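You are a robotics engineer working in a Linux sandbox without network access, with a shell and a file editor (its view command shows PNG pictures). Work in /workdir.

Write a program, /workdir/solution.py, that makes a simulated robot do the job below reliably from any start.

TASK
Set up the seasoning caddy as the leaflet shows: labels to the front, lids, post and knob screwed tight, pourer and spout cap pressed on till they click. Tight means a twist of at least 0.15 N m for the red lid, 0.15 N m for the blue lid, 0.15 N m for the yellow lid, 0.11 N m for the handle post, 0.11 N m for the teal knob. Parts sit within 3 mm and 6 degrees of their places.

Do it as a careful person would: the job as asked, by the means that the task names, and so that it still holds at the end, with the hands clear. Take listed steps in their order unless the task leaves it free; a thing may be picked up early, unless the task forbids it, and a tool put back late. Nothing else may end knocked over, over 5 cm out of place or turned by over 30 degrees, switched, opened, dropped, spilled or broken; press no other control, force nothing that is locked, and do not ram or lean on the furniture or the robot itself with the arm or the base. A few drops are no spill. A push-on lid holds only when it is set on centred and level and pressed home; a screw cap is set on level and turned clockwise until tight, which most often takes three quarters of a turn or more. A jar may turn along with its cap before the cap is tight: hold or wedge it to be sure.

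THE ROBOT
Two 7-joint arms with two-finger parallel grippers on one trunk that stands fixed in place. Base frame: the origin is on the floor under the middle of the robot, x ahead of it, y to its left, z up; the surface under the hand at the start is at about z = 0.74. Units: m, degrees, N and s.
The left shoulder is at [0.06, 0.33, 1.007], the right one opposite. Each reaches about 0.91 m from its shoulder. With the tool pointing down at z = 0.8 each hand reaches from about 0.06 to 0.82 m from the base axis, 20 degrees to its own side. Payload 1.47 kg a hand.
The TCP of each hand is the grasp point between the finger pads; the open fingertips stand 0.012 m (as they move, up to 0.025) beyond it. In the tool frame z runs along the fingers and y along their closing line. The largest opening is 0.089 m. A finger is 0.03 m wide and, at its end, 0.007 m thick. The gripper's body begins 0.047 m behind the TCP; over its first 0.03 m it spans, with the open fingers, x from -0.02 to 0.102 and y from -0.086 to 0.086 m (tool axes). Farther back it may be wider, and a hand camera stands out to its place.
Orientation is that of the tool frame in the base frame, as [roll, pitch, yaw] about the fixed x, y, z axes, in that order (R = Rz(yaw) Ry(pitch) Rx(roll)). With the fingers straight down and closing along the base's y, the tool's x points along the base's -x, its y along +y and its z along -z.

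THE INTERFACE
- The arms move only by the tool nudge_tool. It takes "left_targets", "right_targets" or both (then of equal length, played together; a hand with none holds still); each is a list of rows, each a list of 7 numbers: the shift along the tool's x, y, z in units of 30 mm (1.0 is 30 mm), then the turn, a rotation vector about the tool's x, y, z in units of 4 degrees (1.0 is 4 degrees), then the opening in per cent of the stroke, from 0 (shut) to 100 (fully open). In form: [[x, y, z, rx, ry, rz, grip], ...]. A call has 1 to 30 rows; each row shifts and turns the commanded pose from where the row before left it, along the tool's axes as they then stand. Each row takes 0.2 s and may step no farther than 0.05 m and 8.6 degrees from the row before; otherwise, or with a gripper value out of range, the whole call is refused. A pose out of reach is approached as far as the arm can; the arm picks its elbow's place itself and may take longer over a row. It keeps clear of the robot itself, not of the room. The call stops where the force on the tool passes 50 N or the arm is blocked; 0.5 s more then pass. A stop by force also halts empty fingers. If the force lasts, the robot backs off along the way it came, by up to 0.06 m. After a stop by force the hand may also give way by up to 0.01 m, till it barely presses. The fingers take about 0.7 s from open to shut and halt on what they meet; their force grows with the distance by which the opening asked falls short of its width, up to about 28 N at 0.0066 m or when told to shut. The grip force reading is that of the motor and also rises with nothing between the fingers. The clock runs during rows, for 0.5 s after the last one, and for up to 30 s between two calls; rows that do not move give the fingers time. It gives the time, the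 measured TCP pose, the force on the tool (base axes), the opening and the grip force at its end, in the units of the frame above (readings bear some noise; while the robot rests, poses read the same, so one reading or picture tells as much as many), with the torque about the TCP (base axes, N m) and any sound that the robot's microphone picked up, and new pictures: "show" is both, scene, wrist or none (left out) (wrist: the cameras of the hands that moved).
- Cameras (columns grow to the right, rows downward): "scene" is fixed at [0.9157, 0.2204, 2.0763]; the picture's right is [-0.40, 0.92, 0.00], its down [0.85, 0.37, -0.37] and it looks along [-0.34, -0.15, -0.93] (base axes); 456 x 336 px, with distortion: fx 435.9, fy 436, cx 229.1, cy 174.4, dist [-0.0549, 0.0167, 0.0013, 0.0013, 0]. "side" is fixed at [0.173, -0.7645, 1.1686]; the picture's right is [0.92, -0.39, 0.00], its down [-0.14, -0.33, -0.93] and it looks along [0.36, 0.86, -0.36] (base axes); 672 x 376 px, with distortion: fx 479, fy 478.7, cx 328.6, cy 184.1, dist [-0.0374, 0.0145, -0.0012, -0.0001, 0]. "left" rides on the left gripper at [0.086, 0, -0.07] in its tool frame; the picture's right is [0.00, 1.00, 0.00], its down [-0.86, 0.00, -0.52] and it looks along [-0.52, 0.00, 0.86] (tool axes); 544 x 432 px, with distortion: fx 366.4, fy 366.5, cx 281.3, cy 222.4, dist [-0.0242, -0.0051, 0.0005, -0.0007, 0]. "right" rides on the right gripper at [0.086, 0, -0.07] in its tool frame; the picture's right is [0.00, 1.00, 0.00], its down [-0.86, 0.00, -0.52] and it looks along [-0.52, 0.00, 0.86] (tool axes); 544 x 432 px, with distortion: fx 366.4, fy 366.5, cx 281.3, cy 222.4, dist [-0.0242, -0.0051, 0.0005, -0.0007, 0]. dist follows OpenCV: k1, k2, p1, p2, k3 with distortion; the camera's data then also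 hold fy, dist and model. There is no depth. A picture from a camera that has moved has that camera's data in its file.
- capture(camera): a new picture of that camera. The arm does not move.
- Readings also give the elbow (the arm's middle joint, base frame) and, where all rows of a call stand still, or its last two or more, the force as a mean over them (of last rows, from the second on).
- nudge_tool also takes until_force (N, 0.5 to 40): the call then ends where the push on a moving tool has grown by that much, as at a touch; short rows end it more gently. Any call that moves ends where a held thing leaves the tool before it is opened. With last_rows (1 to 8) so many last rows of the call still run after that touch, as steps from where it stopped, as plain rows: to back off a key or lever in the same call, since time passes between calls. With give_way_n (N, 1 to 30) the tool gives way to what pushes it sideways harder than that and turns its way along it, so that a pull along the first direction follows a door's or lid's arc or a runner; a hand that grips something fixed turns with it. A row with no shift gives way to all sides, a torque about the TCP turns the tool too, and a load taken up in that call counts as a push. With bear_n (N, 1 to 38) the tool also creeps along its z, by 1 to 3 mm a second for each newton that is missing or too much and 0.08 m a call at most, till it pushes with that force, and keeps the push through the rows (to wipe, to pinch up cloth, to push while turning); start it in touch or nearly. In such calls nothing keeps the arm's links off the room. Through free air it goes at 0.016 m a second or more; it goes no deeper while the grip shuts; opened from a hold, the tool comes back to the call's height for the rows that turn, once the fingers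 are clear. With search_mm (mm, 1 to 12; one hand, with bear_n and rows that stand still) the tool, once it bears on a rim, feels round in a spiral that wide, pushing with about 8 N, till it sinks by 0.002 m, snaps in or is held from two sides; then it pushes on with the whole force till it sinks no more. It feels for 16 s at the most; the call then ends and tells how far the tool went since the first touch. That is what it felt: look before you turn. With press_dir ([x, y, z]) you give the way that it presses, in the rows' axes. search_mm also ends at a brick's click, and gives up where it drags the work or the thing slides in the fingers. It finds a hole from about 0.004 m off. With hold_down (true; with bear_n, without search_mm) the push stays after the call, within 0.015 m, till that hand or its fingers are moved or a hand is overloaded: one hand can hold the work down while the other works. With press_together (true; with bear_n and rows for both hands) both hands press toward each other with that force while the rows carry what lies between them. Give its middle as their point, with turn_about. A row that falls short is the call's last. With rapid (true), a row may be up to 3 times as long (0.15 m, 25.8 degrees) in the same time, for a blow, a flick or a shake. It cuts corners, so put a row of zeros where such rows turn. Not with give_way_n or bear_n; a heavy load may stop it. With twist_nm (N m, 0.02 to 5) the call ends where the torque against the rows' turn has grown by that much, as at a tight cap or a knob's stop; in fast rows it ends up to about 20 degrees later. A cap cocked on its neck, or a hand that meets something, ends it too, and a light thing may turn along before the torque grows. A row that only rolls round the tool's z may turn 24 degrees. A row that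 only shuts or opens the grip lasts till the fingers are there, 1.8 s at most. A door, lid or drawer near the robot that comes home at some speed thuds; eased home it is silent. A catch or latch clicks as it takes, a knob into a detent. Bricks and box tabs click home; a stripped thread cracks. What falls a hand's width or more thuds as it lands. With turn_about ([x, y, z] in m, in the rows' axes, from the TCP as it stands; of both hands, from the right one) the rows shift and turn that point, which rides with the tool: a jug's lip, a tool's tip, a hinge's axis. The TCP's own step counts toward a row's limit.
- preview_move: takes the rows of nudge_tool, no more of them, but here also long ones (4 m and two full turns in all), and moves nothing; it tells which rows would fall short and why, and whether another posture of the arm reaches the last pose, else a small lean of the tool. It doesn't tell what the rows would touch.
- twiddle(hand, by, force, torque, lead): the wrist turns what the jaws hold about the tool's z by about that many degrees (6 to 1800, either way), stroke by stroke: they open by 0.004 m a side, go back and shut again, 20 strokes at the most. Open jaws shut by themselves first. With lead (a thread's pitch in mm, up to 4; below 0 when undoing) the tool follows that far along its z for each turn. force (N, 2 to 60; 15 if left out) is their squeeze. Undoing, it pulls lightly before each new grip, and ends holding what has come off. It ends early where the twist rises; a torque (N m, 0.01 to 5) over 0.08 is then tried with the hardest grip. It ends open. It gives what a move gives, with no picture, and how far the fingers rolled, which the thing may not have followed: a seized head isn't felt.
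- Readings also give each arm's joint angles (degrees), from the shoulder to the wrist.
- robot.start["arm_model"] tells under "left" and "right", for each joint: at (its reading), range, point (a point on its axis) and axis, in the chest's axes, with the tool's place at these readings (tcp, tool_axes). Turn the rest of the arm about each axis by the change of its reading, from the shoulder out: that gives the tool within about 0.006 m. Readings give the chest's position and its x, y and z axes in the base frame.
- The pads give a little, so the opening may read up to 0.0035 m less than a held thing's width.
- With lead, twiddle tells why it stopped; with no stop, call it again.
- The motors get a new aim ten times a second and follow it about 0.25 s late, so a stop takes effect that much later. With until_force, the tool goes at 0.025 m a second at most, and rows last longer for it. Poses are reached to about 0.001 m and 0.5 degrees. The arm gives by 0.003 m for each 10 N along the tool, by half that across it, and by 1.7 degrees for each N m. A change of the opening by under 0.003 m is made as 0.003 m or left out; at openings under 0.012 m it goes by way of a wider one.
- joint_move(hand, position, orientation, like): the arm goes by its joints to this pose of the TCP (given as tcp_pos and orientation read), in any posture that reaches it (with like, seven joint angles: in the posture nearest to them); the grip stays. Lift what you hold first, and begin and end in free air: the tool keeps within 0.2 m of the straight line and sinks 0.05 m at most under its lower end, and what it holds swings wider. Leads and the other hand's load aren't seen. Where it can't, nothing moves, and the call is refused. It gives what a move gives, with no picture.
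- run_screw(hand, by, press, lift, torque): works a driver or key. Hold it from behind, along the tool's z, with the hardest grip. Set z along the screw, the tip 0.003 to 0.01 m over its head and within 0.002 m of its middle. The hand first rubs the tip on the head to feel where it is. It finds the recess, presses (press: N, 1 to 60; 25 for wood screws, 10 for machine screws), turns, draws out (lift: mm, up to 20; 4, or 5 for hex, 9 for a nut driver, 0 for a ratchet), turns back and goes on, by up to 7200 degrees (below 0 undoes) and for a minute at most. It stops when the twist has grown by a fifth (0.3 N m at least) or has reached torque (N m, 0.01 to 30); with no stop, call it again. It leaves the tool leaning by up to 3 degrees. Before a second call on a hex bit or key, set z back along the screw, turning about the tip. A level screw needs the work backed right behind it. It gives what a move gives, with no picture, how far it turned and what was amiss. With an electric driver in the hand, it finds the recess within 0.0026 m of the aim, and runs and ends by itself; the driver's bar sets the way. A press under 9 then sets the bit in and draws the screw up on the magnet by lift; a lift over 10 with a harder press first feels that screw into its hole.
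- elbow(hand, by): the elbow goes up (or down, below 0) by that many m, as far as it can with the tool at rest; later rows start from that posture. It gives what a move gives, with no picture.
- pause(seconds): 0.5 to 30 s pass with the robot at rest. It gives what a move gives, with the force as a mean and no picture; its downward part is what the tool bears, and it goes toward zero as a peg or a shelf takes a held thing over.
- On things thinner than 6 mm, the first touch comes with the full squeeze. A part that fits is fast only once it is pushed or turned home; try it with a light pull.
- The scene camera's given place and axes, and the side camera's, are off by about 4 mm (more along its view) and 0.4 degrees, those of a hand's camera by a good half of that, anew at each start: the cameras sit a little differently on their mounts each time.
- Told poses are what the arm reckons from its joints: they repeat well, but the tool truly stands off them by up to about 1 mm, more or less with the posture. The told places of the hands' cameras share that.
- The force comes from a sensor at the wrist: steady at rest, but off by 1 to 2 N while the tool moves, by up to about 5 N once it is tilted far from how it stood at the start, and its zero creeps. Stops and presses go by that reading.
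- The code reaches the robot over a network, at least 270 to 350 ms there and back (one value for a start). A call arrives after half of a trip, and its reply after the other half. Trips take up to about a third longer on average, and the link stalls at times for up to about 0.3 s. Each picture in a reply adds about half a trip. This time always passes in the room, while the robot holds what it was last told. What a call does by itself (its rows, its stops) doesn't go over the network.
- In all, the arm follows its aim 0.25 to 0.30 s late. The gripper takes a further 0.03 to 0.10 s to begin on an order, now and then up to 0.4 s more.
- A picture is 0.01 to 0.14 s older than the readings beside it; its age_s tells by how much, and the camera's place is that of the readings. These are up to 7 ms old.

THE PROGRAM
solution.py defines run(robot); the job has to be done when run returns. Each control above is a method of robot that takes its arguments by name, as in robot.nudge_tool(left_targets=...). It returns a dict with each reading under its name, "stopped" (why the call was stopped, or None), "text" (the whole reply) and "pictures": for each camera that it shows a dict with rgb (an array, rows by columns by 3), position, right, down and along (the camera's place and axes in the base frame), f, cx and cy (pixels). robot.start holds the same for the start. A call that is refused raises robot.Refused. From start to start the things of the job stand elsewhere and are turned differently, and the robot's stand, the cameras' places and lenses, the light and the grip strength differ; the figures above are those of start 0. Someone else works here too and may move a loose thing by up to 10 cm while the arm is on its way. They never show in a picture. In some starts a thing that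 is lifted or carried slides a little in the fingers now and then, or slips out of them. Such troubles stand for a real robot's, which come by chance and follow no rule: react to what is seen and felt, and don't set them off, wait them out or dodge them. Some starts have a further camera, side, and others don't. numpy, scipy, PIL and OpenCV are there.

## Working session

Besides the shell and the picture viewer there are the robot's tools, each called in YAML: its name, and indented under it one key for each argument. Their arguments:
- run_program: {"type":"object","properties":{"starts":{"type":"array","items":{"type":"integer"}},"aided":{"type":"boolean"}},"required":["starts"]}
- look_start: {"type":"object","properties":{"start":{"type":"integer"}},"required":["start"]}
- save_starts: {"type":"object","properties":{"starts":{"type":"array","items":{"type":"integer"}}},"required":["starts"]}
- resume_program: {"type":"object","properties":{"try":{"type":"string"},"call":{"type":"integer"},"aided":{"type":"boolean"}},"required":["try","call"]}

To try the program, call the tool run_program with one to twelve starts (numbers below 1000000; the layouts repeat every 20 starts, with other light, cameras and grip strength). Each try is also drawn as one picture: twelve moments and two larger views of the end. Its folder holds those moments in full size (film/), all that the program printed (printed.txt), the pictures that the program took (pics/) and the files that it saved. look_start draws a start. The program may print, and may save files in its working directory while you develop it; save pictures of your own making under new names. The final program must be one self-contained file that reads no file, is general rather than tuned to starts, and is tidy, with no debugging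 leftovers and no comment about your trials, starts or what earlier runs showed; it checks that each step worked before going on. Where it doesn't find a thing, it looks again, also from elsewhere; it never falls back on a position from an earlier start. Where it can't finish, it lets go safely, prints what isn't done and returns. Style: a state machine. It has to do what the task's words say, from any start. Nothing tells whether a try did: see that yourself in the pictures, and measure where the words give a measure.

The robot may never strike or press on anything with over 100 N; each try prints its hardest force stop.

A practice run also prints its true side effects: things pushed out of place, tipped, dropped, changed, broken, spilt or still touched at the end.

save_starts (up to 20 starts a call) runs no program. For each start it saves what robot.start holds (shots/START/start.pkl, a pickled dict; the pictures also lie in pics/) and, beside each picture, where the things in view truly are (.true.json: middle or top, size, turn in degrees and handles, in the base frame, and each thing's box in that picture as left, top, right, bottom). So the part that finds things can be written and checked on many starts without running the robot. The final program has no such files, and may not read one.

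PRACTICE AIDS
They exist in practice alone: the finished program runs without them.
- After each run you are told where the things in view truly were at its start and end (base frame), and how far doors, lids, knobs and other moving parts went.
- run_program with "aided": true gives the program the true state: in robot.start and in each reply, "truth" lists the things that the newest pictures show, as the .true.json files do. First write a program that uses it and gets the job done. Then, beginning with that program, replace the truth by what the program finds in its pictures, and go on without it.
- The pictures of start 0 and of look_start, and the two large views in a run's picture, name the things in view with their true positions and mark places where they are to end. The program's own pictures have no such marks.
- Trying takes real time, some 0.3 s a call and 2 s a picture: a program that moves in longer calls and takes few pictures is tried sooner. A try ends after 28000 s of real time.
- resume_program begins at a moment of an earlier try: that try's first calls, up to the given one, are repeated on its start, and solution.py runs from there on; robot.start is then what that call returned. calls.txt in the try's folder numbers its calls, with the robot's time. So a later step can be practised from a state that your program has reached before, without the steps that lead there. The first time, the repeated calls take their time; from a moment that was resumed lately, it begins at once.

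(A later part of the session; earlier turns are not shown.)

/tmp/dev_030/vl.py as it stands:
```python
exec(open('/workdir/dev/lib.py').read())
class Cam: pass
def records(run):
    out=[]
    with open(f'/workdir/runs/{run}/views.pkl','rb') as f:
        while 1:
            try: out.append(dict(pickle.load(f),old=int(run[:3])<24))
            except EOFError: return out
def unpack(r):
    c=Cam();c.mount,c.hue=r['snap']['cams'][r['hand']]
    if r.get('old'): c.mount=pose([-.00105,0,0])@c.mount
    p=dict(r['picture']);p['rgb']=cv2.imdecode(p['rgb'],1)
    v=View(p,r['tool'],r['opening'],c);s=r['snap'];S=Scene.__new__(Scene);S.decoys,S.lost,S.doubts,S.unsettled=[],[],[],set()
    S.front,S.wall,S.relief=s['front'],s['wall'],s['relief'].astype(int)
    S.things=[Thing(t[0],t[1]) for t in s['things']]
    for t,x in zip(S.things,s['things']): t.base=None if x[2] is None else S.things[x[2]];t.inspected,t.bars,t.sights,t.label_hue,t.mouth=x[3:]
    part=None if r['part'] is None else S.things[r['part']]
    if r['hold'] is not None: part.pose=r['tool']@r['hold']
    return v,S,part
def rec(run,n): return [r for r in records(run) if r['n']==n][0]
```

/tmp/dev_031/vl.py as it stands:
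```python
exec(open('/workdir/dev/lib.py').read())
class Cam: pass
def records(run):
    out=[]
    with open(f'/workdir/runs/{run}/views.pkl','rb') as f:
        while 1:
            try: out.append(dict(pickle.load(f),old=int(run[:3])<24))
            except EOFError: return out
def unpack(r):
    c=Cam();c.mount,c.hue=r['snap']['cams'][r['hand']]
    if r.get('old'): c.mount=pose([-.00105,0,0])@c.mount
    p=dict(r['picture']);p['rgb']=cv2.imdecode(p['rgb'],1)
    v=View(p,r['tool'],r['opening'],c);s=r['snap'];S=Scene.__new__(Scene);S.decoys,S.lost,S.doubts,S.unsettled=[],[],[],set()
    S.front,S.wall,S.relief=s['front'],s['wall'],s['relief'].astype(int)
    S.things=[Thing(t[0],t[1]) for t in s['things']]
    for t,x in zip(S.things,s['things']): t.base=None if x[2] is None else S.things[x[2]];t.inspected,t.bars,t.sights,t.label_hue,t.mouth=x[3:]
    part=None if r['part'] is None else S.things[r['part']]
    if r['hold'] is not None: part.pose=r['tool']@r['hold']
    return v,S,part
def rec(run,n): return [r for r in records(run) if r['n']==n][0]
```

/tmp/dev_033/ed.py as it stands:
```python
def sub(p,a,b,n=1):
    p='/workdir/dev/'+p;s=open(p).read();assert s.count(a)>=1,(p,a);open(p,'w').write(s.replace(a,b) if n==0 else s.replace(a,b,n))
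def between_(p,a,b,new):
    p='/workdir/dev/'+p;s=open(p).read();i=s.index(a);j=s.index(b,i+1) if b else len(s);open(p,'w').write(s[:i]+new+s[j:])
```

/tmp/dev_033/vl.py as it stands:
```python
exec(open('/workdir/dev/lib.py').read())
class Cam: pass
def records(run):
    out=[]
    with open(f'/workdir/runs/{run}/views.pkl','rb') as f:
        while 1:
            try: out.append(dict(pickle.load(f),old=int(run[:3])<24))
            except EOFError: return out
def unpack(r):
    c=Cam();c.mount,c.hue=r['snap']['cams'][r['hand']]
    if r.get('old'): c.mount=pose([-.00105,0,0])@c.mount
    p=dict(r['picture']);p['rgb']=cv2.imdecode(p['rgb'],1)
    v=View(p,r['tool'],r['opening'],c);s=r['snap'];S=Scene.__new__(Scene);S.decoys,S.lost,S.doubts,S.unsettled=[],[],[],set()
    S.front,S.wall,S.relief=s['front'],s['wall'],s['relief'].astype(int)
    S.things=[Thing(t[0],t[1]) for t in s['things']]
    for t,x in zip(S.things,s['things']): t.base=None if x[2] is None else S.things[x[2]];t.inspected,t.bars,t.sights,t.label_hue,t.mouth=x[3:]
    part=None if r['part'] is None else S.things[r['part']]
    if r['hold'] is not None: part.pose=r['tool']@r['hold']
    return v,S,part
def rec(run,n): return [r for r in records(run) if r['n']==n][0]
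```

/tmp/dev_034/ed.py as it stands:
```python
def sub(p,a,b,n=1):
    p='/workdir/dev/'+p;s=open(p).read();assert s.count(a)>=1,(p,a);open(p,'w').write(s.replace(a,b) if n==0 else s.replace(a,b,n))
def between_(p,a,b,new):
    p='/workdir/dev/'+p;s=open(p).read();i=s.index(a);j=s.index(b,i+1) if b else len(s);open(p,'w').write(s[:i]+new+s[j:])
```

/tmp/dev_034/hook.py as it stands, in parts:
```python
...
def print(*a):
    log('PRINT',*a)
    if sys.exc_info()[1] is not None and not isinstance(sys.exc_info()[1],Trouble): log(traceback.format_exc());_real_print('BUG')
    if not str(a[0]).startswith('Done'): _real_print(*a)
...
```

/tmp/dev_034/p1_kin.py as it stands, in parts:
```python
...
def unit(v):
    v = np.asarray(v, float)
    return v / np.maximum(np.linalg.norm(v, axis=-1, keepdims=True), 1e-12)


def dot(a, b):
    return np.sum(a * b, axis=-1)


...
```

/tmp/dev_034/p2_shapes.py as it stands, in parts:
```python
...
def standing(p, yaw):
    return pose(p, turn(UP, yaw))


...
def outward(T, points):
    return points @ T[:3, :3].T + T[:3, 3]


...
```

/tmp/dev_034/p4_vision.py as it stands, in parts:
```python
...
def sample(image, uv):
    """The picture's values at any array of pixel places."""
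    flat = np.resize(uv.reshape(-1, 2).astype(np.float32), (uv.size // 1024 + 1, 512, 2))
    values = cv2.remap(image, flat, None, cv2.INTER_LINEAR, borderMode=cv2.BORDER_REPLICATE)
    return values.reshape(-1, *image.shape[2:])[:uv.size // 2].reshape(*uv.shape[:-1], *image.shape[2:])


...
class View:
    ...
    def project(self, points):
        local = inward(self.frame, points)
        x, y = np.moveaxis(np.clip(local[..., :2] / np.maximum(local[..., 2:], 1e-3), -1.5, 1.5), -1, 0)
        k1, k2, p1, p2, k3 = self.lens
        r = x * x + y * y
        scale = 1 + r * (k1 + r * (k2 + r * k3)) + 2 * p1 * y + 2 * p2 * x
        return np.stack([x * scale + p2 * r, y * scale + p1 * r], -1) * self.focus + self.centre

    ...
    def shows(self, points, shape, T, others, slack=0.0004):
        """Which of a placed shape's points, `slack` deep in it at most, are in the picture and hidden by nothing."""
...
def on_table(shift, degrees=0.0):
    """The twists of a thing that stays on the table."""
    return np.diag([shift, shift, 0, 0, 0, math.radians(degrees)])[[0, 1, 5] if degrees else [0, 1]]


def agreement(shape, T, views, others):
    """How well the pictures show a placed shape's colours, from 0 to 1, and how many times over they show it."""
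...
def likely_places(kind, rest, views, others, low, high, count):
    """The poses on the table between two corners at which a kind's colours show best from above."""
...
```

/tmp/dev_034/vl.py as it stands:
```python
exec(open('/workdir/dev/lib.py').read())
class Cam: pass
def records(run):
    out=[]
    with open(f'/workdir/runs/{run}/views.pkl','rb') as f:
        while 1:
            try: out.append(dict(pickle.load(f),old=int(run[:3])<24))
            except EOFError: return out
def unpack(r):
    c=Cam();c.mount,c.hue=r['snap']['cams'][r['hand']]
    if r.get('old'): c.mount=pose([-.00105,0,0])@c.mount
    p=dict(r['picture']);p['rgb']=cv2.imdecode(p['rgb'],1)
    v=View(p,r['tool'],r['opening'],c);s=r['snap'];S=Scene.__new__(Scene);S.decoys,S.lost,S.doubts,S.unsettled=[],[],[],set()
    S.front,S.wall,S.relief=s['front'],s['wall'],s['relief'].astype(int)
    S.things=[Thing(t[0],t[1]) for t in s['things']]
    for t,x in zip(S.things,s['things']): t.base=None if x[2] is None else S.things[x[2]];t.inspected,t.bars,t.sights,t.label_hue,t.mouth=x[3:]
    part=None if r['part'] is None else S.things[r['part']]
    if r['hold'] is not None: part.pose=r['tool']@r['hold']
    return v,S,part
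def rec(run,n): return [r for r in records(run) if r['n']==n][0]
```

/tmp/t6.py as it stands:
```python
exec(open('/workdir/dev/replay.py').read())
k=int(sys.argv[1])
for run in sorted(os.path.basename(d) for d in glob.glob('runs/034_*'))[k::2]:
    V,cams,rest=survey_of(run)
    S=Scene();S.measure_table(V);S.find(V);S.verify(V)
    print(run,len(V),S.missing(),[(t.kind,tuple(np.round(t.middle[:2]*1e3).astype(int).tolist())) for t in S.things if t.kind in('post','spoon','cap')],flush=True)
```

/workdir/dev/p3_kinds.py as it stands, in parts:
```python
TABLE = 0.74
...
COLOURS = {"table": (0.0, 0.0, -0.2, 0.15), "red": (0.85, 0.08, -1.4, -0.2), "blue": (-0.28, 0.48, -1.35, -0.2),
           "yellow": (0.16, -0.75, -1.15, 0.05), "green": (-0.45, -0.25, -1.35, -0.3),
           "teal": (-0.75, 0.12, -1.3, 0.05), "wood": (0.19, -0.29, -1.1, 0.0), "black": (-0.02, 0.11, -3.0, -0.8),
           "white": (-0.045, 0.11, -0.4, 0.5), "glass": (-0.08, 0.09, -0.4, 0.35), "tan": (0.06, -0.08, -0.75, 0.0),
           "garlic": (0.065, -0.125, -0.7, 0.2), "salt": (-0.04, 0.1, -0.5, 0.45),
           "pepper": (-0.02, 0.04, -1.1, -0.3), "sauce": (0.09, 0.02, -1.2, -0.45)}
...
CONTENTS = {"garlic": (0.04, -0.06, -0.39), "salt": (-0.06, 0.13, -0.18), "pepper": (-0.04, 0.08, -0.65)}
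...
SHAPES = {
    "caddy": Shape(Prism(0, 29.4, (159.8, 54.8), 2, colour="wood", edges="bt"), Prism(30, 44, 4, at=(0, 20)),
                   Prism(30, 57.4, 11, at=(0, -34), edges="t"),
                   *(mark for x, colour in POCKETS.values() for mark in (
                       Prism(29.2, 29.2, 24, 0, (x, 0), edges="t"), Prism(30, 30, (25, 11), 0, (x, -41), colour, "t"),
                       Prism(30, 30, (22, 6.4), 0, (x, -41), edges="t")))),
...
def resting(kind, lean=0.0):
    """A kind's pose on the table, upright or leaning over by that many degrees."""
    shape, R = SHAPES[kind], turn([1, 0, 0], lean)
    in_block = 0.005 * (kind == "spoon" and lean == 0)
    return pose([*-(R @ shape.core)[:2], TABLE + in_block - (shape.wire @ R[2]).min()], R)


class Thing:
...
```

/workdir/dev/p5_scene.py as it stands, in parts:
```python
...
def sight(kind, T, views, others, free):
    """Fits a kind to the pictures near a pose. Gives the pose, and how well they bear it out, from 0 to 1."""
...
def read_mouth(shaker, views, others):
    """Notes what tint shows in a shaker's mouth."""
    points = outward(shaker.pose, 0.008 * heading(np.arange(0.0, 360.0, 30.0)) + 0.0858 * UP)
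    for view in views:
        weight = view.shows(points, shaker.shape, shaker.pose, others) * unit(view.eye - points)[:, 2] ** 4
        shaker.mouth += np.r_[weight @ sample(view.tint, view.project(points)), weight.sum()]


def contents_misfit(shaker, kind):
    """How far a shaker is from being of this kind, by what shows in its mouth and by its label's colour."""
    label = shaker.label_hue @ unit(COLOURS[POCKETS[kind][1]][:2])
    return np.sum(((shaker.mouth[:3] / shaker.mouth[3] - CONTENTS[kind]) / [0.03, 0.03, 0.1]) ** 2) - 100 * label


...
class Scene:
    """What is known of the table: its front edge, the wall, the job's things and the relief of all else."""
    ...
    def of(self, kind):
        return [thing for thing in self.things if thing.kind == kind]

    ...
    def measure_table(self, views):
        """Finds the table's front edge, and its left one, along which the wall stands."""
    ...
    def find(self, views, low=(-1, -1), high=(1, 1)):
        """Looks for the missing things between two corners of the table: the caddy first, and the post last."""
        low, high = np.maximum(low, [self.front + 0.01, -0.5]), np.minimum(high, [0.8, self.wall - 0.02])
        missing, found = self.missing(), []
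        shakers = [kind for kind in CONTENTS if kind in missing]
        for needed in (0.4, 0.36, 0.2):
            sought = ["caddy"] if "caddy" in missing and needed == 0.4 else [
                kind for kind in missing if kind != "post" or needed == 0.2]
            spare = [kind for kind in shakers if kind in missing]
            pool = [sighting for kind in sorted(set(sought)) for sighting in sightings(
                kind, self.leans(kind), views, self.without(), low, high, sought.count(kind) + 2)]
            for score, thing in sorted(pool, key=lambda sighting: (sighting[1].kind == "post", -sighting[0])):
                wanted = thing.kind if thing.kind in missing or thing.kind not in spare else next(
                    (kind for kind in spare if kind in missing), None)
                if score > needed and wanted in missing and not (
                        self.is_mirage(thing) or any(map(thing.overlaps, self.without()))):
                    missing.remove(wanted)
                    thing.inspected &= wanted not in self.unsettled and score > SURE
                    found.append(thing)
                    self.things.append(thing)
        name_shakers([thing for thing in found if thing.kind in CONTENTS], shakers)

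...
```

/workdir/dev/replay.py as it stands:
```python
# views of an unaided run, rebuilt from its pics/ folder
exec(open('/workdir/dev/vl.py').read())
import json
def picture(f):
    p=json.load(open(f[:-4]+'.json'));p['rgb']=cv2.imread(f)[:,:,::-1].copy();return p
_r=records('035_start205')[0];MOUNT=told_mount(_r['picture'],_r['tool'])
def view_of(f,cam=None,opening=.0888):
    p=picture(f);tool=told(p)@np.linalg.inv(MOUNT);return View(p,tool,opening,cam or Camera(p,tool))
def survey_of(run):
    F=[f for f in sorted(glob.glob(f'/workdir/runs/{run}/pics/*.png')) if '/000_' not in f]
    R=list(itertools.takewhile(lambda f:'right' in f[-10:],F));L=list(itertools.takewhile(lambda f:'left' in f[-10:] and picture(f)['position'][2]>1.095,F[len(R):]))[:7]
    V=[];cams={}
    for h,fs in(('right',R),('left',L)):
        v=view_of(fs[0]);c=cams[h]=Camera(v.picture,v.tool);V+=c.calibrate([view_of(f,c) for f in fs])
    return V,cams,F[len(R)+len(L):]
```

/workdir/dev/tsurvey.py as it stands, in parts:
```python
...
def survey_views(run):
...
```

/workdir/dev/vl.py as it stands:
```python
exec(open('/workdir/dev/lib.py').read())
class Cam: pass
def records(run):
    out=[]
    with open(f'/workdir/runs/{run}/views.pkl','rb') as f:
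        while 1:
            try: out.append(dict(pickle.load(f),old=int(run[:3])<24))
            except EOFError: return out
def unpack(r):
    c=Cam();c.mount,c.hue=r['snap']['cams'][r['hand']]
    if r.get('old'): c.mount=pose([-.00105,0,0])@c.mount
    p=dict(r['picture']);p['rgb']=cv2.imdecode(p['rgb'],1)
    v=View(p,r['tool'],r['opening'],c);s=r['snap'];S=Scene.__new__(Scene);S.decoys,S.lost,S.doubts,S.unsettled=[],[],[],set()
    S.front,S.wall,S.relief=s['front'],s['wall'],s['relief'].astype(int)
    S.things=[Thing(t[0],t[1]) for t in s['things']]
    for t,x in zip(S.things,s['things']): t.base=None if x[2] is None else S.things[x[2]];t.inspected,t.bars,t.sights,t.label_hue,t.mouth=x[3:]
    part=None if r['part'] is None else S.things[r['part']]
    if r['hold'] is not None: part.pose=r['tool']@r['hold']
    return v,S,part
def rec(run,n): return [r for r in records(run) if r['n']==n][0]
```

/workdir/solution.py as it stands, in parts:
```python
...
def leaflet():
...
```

View /workdir/pics/m.png

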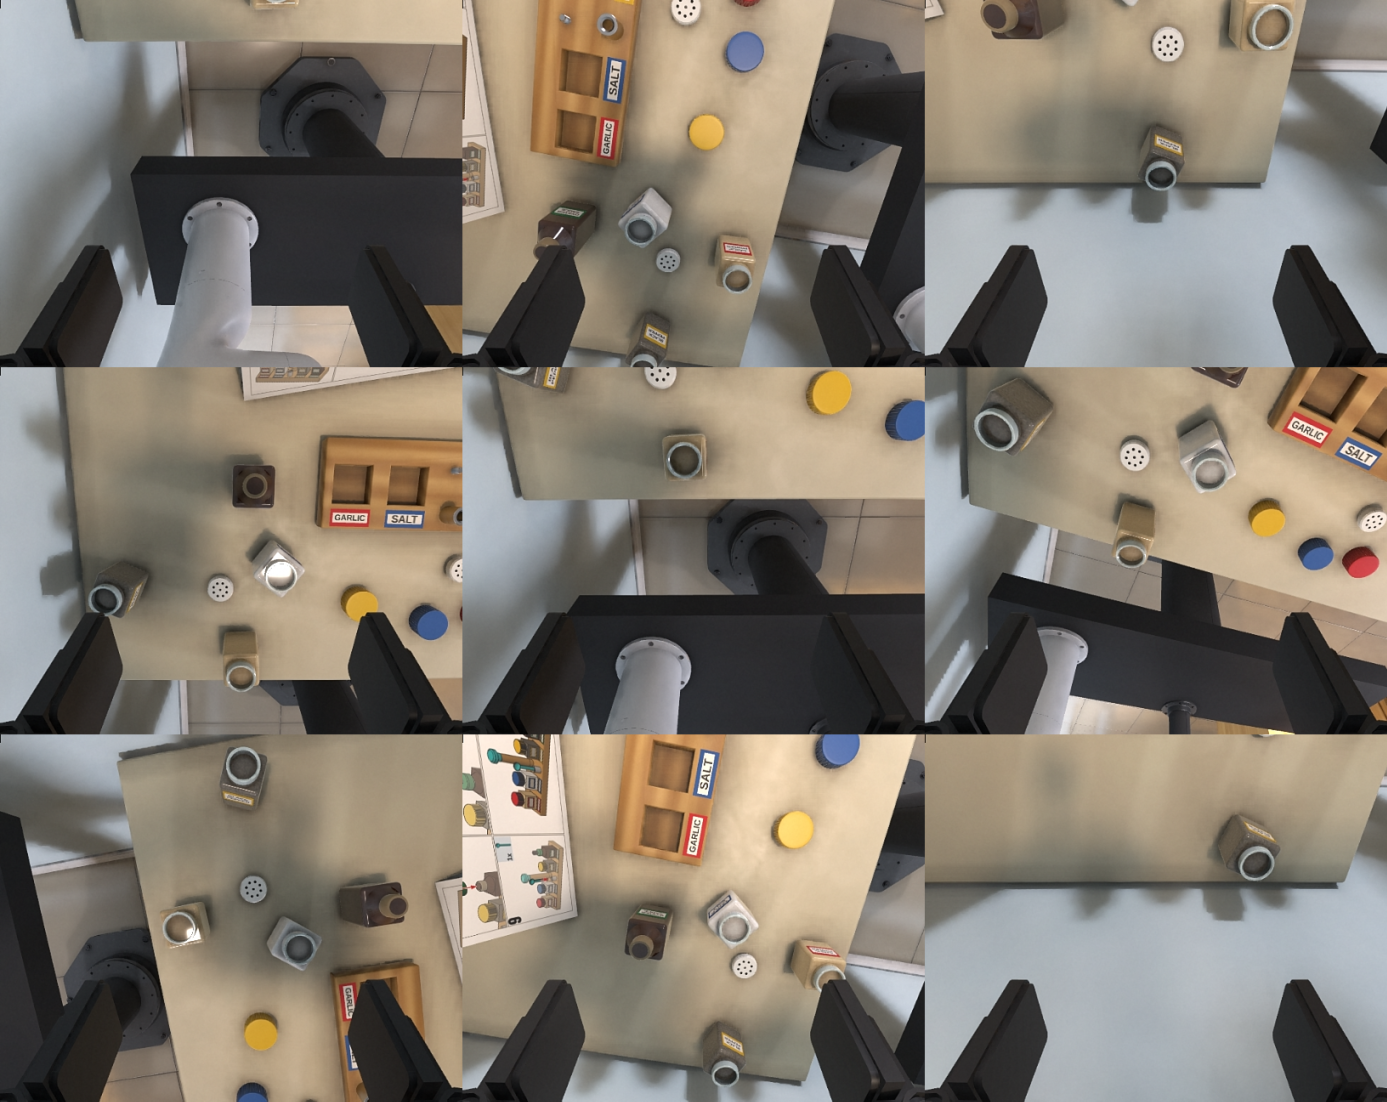

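```bash
cd /workdir; export OMP_NUM_THREADS=1 OPENBLAS_NUM_THREADS=1; cat > /tmp/t8.py <<'E'
exec(open('/workdir/dev/replay.py').read())
V,cams,rest=survey_of('034_start200')
S=Scene();S.measure_table(V);S.find(V);oth=[t for t in S.things if t.kind=='caddy']
print({h:c.hue for h,c in cams.items()})
for kind in CONTENTS:
    print(kind,[('%.2f'%l,tuple(np.round(T[:2,3]*1e3).astype(int).tolist())) for l,T in likely_places(kind,resting(kind),V,oth,[.36,-.5],[.8,.476],10)])
for kind,xy in (('garlic',(.407,.265)),('salt',(.533,.221)),('pepper',(.505,.423))):
    T,score=max((sight(kind,standing([*xy,TABLE],yaw),V,oth,on_table(.007,17)) for yaw in (0,30,60)),key=lambda f:f[1])
    th=Thing(kind,T);read_mouth(th,V,oth)
    print(kind,T[:2,3],'score %.2f agree %.2f'%(score,agreement(th.shape,T,V,oth)[0]),'mouth',th.mouth[:3]/th.mouth[3],[round(contents_misfit(th,k),1) for k in CONTENTS])
    for prism,points,normals in th.shape.paint:
        P,N=outward(T,points),normals@T[:3,:3].T;o=[]
        for v in V:
            f=dot(N,unit(v.eye-P));w=f*(f>.2)*v.shows(P,th.shape,T,oth)
            if w.sum()>2: o.append(np.round(np.median(sample(v.tint,v.project(P[w>0])),axis=0),2).tolist())
        print('   ',prism.colour,COLOURS[prism.colour],np.round(o,2).tolist())
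E
python3 /tmp/t8.py
```

```text
{'right': array([ 0.05, -0.14], dtype=float32), 'left': array([ 0.1 , -0.17], dtype=float32)}
garlic [('0.41', (408, 265)), ('0.16', (561, -116)), ('0.16', (435, 268)), ('0.15', (561, 22)), ('0.15', (708, 34)), ('0.15', (708, 1)), ('0.15', (423, -491)), ('0.14', (561, -23)), ('0.14', (492, -491)), ('0.14', (561, -47))]
salt [('0.34', (762, 235)), ('0.28', (759, 163)), ('0.28', (753, 139)), ('0.26', (759, 202)), ('0.25', (462, -197)), ('0.25', (531, 220)), ('0.24', (747, 115)), ('0.23', (522, -62)), ('0.22', (726, 235)), ('0.21', (504, 421))]
pepper [('0.20', (423, -485)), ('0.19', (483, -485)), ('0.17', (522, 394)), ('0.17', (360, -38)), ('0.14', (501, 424)), ('0.13', (555, -440)), ('0.13', (600, -434)), ('0.13', (408, 265)), ('0.13', (498, 391)), ('0.13', (564, -473))]
garlic [0.41 0.27] score 0.49 agree 0.69 mouth [ 0.03 -0.04 -0.39] [np.float64(0.7), np.float64(44.5), np.float64(27.4)]
    garlic (0.065, -0.125, -0.7, 0.2) [[0.05, -0.05, -0.05], [0.04, -0.07, 0.01], [0.04, -0.04, -0.03], [0.04, -0.07, -0.1], [0.05, -0.12, -0.39], [0.01, -0.03, -0.15], [0.06, -0.12, -0.44], [0.01, -0.03, -0.08]]
    glass (-0.08, 0.09, -0.4, 0.35) [[-0.11, 0.14, 0.2], [-0.09, 0.12, 0.02], [-0.09, 0.08, -0.32], [-0.09, 0.09, -0.26]]
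    glass (-0.08, 0.09, -0.4, 0.35) [[-0.08, 0.09, 0.06], [-0.02, 0.03, -0.0], [-0.05, 0.04, -0.15], [-0.09, 0.11, 0.07], [-0.14, 0.15, 0.02], [-0.08, 0.11, 0.06], [-0.05, 0.07, 0.01]]
    garlic (0.065, -0.125, -0.7, 0.2) [[-0.02, 0.0, -0.44], [0.05, -0.04, -0.45], [0.08, -0.09, -0.2], [0.07, -0.08, -0.37], [-0.02, 0.0, -0.6], [0.06, -0.06, -0.39], [0.05, -0.04, -0.19]]
salt [0.53 0.22] score 0.49 agree 0.68 mouth [-0.09  0.15 -0.27] [np.float64(66.0), np.float64(1.9), np.float64(21.5)]
    salt (-0.04, 0.1, -0.5, 0.45) [[-0.05, 0.14, 0.15], [-0.06, 0.16, 0.26], [-0.05, 0.13, 0.08], [-0.05, 0.09, -0.22], [-0.11, 0.18, -0.04]]
    glass (-0.08, 0.09, -0.4, 0.35) [[-0.1, 0.14, 0.18]]
    glass (-0.08, 0.09, -0.4, 0.35) [[-0.06, 0.1, 0.14], [-0.15, 0.17, -0.16], [-0.09, 0.13, 0.32], [-0.09, 0.12, 0.05], [-0.14, 0.17, -0.12]]
    salt (-0.04, 0.1, -0.5, 0.45) [[-0.05, 0.1, -0.31], [-0.14, 0.19, -0.44], [-0.04, 0.1, 0.19], [-0.04, 0.1, -0.14], [-0.12, 0.18, -0.47]]
pepper [0.5  0.42] score 0.38 agree 0.46 mouth [-0.07  0.12 -0.61] [np.float64(51.9), np.float64(18.8), np.float64(2.4)]
    pepper (-0.02, 0.04, -1.1, -0.3) [[-0.0, 0.03, -0.52], [-0.01, 0.03, -0.27], [-0.02, 0.06, -0.36], [-0.03, 0.04, -0.45], [0.0, 0.03, -0.25], [-0.01, 0.01, -0.21], [0.0, 0.02, -0.19]]
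    glass (-0.08, 0.09, -0.4, 0.35) [[-0.12, 0.17, 0.31], [-0.14, 0.17, 0.19]]
    glass (-0.08, 0.09, -0.4, 0.35) [[-0.07, 0.12, -0.5], [-0.15, 0.16, -0.4], [-0.16, 0.17, 0.09], [-0.13, 0.15, 0.5], [-0.11, 0.14, -0.12]]
    pepper (-0.02, 0.04, -1.1, -0.3) [[-0.11, 0.14, -0.88], [-0.1, 0.15, -0.6], [-0.06, 0.11, -0.32], [-0.04, 0.1, -0.46]]
```

```bash
cd /workdir; export OMP_NUM_THREADS=1 OPENBLAS_NUM_THREADS=1; cat > /tmp/e.py <<'E'
exec(open('/workdir/dev/ed.py').read())
sub('p5_scene.py','for needed in (0.4, 0.36, 0.2):','for needed, more in ((0.4, 2), (0.36, 8), (0.2, 8)):')
sub('p5_scene.py','sought.count(kind) + 2)]','sought.count(kind) + more)]')
E
python3 /tmp/e.py; ./build.sh; (time python3 /tmp/t6.py 0) > /tmp/o0 2>&1 & (time python3 /tmp/t6.py 1) > /tmp/o1 2>&1; wait; cat /tmp/o0 /tmp/o1
```

```text
2304 solution.py
034_start200 13 [] [('cap', (516, -172)), ('spoon', (521, -388)), ('post', (537, -122))]
034_start202 13 [] [('cap', (545, -72)), ('spoon', (479, -314)), ('post', (626, -278))]
034_start204 13 [] [('cap', (348, -121)), ('spoon', (503, -276)), ('post', (653, -150))]
034_start206 13 [] [('cap', (408, -150)), ('spoon', (560, -351)), ('post', (679, -251))]
034_start208 13 [] [('cap', (382, -208)), ('spoon', (326, -307)), ('post', (544, -225))]
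034_start210 13 [] [('cap', (287, -131)), ('spoon', (291, -296)), ('post', (540, -155))]

real	3m51.025s
user	3m42.246s
sys	0m0.407s
034_start201 13 [] [('cap', (405, -103)), ('spoon', (320, -318)), ('post', (605, -224))]
034_start203 13 [] [('cap', (453, -197)), ('spoon', (302, -302)), ('post', (541, -138))]
034_start205 13 [] [('cap', (432, -35)), ('spoon', (485, -255)), ('post', (687, -16))]
034_start207 13 [] [('cap', (437, -50)), ('spoon', (364, -299)), ('post', (572, -241))]
034_start209 13 [] [('spoon', (338, -278)), ('cap', (298, -111)), ('post', (506, -191))]
034_start211 13 [] [('cap', (259, -86)), ('spoon', (365, -340)), ('post', (557, -202))]

real	3m49.072s
user	3m42.192s
sys	0m0.403s
```

```bash
cd /workdir; export OMP_NUM_THREADS=1 OPENBLAS_NUM_THREADS=1; (time python3 dev/tsurvey.py 0 2) > /tmp/o0 2>&1 & (time python3 dev/tsurvey.py 1 2) > /tmp/o1 2>&1; wait; cat /tmp/o0 /tmp/o1 | cut -c1-170
```

```text
Still running in the background as job /tmp/bash_jobs.1000/52968ac9a389 (pid 12619).
```

```bash
cat /tmp/bash_jobs.1000/52968ac9a389/stdout
```

```text
029_start40 ['WRONG spoon'] spoon 0.33/0.37
029_start43 [] cruet 0.40/0.20 spoon 0.49/0.39
029_start45 [] 
029_start49 [] cap 0.48/0.34
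029_start53 [] cruet 0.39/0.20 spoon 0.44/0.34
029_start56 [] cruet 0.39/0.19
030_start60 [] cruet 0.37/0.15 spoon 0.32/0.41
030_start62 [] cruet 0.40/0.20 spoon 0.39/0.33
030_start64 [] 
030_start66 [] spoon 0.34/0.38
030_start68 [] 
030_start70 [] cruet 0.39/0.16 spoon 0.47/0.35
031_start80 [] cruet 0.38/0.17 spoon 0.31/0.35
031_start82 [] cruet 0.37/0.19 spoon 0.41/0.34
031_start84 [] cruet 0.39/0.19 spoon 0.42/0.34
031_start86 [] spoon 0.34/0.40
032_start100 [] spoon 0.35/0.38
032_start102 [] cruet 0.31/0.20 spoon 0.36/0.35
032_start104 [] spoon 0.42/0.35
032_start106 ['MISSING spoon'] pepper 0.38/0.08 spoon 0.16/0.37
032_start108 [] cruet 0.40/0.16
032_start110 [] cruet 0.37/0.16 spoon 0.45/0.35
033_start112 [] cruet 0.37/0.17 spoon 0.38/0.30
033_start114 [] cruet 0.38/0.16
033_start116 [] 
033_start118 [] 
033_start124 [] spoon 0.46/0.35
033_start144 [] spoon 0.43/0.33
035_start205 [] cruet 0.39/0.18 pepper 0.30/0.18 spoon 0.43/0.32 post 0.38/0.38
035_start208 [] cruet 0.40/0.16

real	15m35.478s
user	15m18.927s
sys	0m0.618s
029_start41 [] 
029_start44 [] spoon 0.35/0.33
029_start46 [] spoon 0.41/0.39
029_start51 [] cruet 0.37/0.16 spoon 0.42/0.36 post 0.50/0.40
029_start55 [] cruet 0.36/0.15 spoon 0.31/0.27
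029_start59 [] cruet 0.38/0.16
030_start61 [] cruet 0.31/0.16
030_start63 [] spoon 0.49/0.42
030_start65 [] 
030_start67 [] spoon 0.42/0.33
030_start69 [] 
030_start79 [] 
031_start81 [] cruet 0.36/0.21 spoon 0.42/0.28
031_start83 [] 
031_start85 [] cruet 0.35/0.17
031_start87 [] 
032_start101 [] cruet 0.36/0.18
032_start103 [] spoon 0.48/0.39
032_start105 [] cruet 0.37/0.15
032_start107 [] spoon 0.48/0.35
032_start109 [] 
032_start111 [] cruet 0.38/0.17 spoon 0.43/0.38 post 0.55/0.41
033_start113 [] cruet 0.36/0.18 spoon 0.40/0.34
033_start115 [] cruet 0.38/0.22 spoon 0.30/0.27
033_start117 [] cap 0.46/0.39 cruet 0.35/0.15 spoon 0.43/0.38
033_start119 [] cruet 0.37/0.20
033_start128 [] cruet 0.38/0.18
033_start148 [] cruet 0.38/0.16 pepper 0.32/0.21
035_start206 [] cruet 0.38/0.21 spoon 0.33/0.38

real	16m11.023s
user	15m49.920s
sys	0m0.720s
```

```bash
cd /workdir; export OMP_NUM_THREADS=1 OPENBLAS_NUM_THREADS=1; cat > /tmp/t9.py <<'E'
import sys
A=sys.argv[1:];sys.argv=['x'];__name__='m'
exec(open('/workdir/dev/tsurvey.py').read())
for run in A:
    V,T=survey_views(run);POOL.clear();S=Scene();S.measure_table(V);S.find(V)
    print(run,[(t['kind'],np.round(t['centre'],3).tolist()) for t in T if t['kind'] in('spoon','knob','pourer','post') or t['kind'] not in SHAPES][:12])
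    for p in POOL:
        if p and p[0][1]=='spoon': print([('%.2f'%s,np.round(m[:2],3).tolist()) for s,k,m in p])
    print([t.middle for t in S.of('spoon')])
E
python3 /tmp/t9.py 029_start40 > /tmp/o0 2>&1 & python3 /tmp/t9.py 032_start106 030_start60 > /tmp/o1 2>&1; wait; cat /tmp/o0 /tmp/o1
```

```text
029_start40 [('spoon', [0.521, -0.386, 0.802]), ('pourer', [0.585, -0.201, 0.759]), ('post', [0.535, -0.123, 0.811]), ('knob', [0.58, -0.268, 0.757])]
[('0.33', [0.52, -0.383]), ('0.37', [0.566, -0.249]), ('0.21', [0.596, -0.254]), ('0.24', [0.563, -0.27]), ('0.20', [0.507, -0.41]), ('0.15', [0.528, -0.428]), ('0.09', [0.737, 0.152]), ('0.12', [0.594, -0.203]), ('0.16', [0.552, -0.244])]
[array([ 0.57, -0.25,  0.8 ])]
032_start106 [('spoon', [0.559, -0.352, 0.802]), ('pourer', [0.501, -0.197, 0.759]), ('post', [0.678, -0.254, 0.811]), ('knob', [0.578, -0.224, 0.757])]
[('0.37', [0.567, -0.205]), ('0.16', [0.558, -0.35]), ('0.22', [0.596, -0.217]), ('0.23', [0.57, -0.236]), ('0.17', [0.492, -0.187]), ('0.11', [0.573, -0.381]), ('0.11', [0.548, -0.378]), ('0.11', [0.547, -0.207]), ('0.09', [0.54, -0.412])]
[('0.16', [0.558, -0.35]), ('0.34', [0.577, -0.208]), ('0.15', [0.491, -0.189]), ('0.22', [0.579, -0.224]), ('0.11', [0.573, -0.381]), ('0.11', [0.548, -0.378]), ('0.19', [0.553, -0.224]), ('0.11', [0.547, -0.207]), ('0.09', [0.54, -0.412])]
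[]
030_start60 [('spoon', [0.521, -0.386, 0.802]), ('pourer', [0.585, -0.201, 0.759]), ('post', [0.535, -0.123, 0.811]), ('knob', [0.58, -0.268, 0.757])]
[('0.32', [0.519, -0.387]), ('0.40', [0.579, -0.25]), ('0.26', [0.594, -0.259]), ('0.21', [0.501, -0.422]), ('0.25', [0.564, -0.27]), ('0.16', [0.528, -0.427]), ('0.14', [0.58, -0.201]), ('0.14', [0.527, -0.37]), ('0.06', [0.771, 0.212])]
[('0.41', [0.571, -0.254]), ('0.32', [0.519, -0.387]), ('0.21', [0.501, -0.422]), ('0.19', [0.594, -0.261]), ('0.16', [0.528, -0.427]), ('0.19', [0.571, -0.275]), ('0.13', [0.58, -0.202]), ('0.14', [0.527, -0.37]), ('0.06', [0.771, 0.212])]
[array([ 0.52, -0.39,  0.8 ])]
```

```bash
cd /workdir; export OMP_NUM_THREADS=1 OPENBLAS_NUM_THREADS=1; cat > /tmp/e.py <<'E'
exec(open('/workdir/dev/ed.py').read())
between_('p5_scene.py','''        """Whether a post is really the spoon's wooden block''','''        cell = (thing.middle - self.VOXELS''','''        """Whether a thing would leave no room for the spoon's block or, being fallen, is a picture on the leaflet."""
        near = [other for other in self.things
                if other.kind != thing.kind and np.linalg.norm((thing.middle - other.middle)[:2]) < 0.04]
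        if near and any(one.kind == "spoon" and not one.lies for one in [thing, *near]):
            return True
''')
E
python3 /tmp/e.py; ./build.sh; awk 'length>120' solution.py; python3 /tmp/t9.py 029_start40 035_start206 > /tmp/o0 2>&1 & python3 /tmp/t6.py 5 > /tmp/o1 2>&1; wait; cut -c1-200 /tmp/o0 /tmp/o1
```

```text
2305 solution.py
029_start40 [('spoon', [0.521, -0.386, 0.802]), ('pourer', [0.585, -0.201, 0.759]), ('post', [0.535, -0.123, 0.811]), ('knob', [0.58, -0.268, 0.757])]
[('0.33', [0.52, -0.383]), ('0.37', [0.566, -0.249]), ('0.21', [0.596, -0.254]), ('0.24', [0.563, -0.27]), ('0.20', [0.507, -0.41]), ('0.15', [0.528, -0.428]), ('0.09', [0.737, 0.152]), ('0.12', [0.59
[('0.39', [0.566, -0.249]), ('0.33', [0.52, -0.383]), ('0.22', [0.591, -0.258]), ('0.20', [0.507, -0.41]), ('0.15', [0.528, -0.428]), ('0.09', [0.737, 0.152]), ('0.11', [0.59, -0.204]), ('0.16', [0.55
[array([ 0.52, -0.38,  0.8 ])]
035_start206 [('spoon', [0.559, -0.352, 0.802]), ('pourer', [0.501, -0.197, 0.759]), ('post', [0.678, -0.254, 0.811]), ('knob', [0.578, -0.224, 0.757])]
[('0.38', [0.567, -0.207]), ('0.33', [0.558, -0.351]), ('0.21', [0.593, -0.221]), ('0.26', [0.567, -0.235]), ('0.19', [0.572, -0.381]), ('0.17', [0.549, -0.375]), ('0.13', [0.545, -0.207]), ('0.11', [
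[('0.33', [0.558, -0.351]), ('0.34', [0.564, -0.211]), ('0.30', [0.582, -0.216]), ('0.19', [0.572, -0.381]), ('0.17', [0.549, -0.375]), ('0.11', [0.547, -0.21]), ('0.11', [0.582, -0.411]), ('0.17', [0
[array([ 0.56, -0.35,  0.8 ])]
034_start205 13 [] [('cap', (432, -35)), ('spoon', (485, -255)), ('post', (687, -16))]
034_start207 13 [] [('cap', (437, -50)), ('spoon', (364, -299)), ('post', (572, -241))]
034_start209 13 [] [('spoon', (338, -278)), ('cap', (298, -111)), ('post', (506, -191))]
034_start211 13 [] [('cap', (259, -86)), ('spoon', (365, -340)), ('post', (557, -202))]
```

```bash
cd /workdir; cp solution.py /tmp/sol_036.py; rm -rf /tmp/dev_036; cp -r dev /tmp/dev_036; grep -c "pickle\|open(" solution.py
```

```text
0
```

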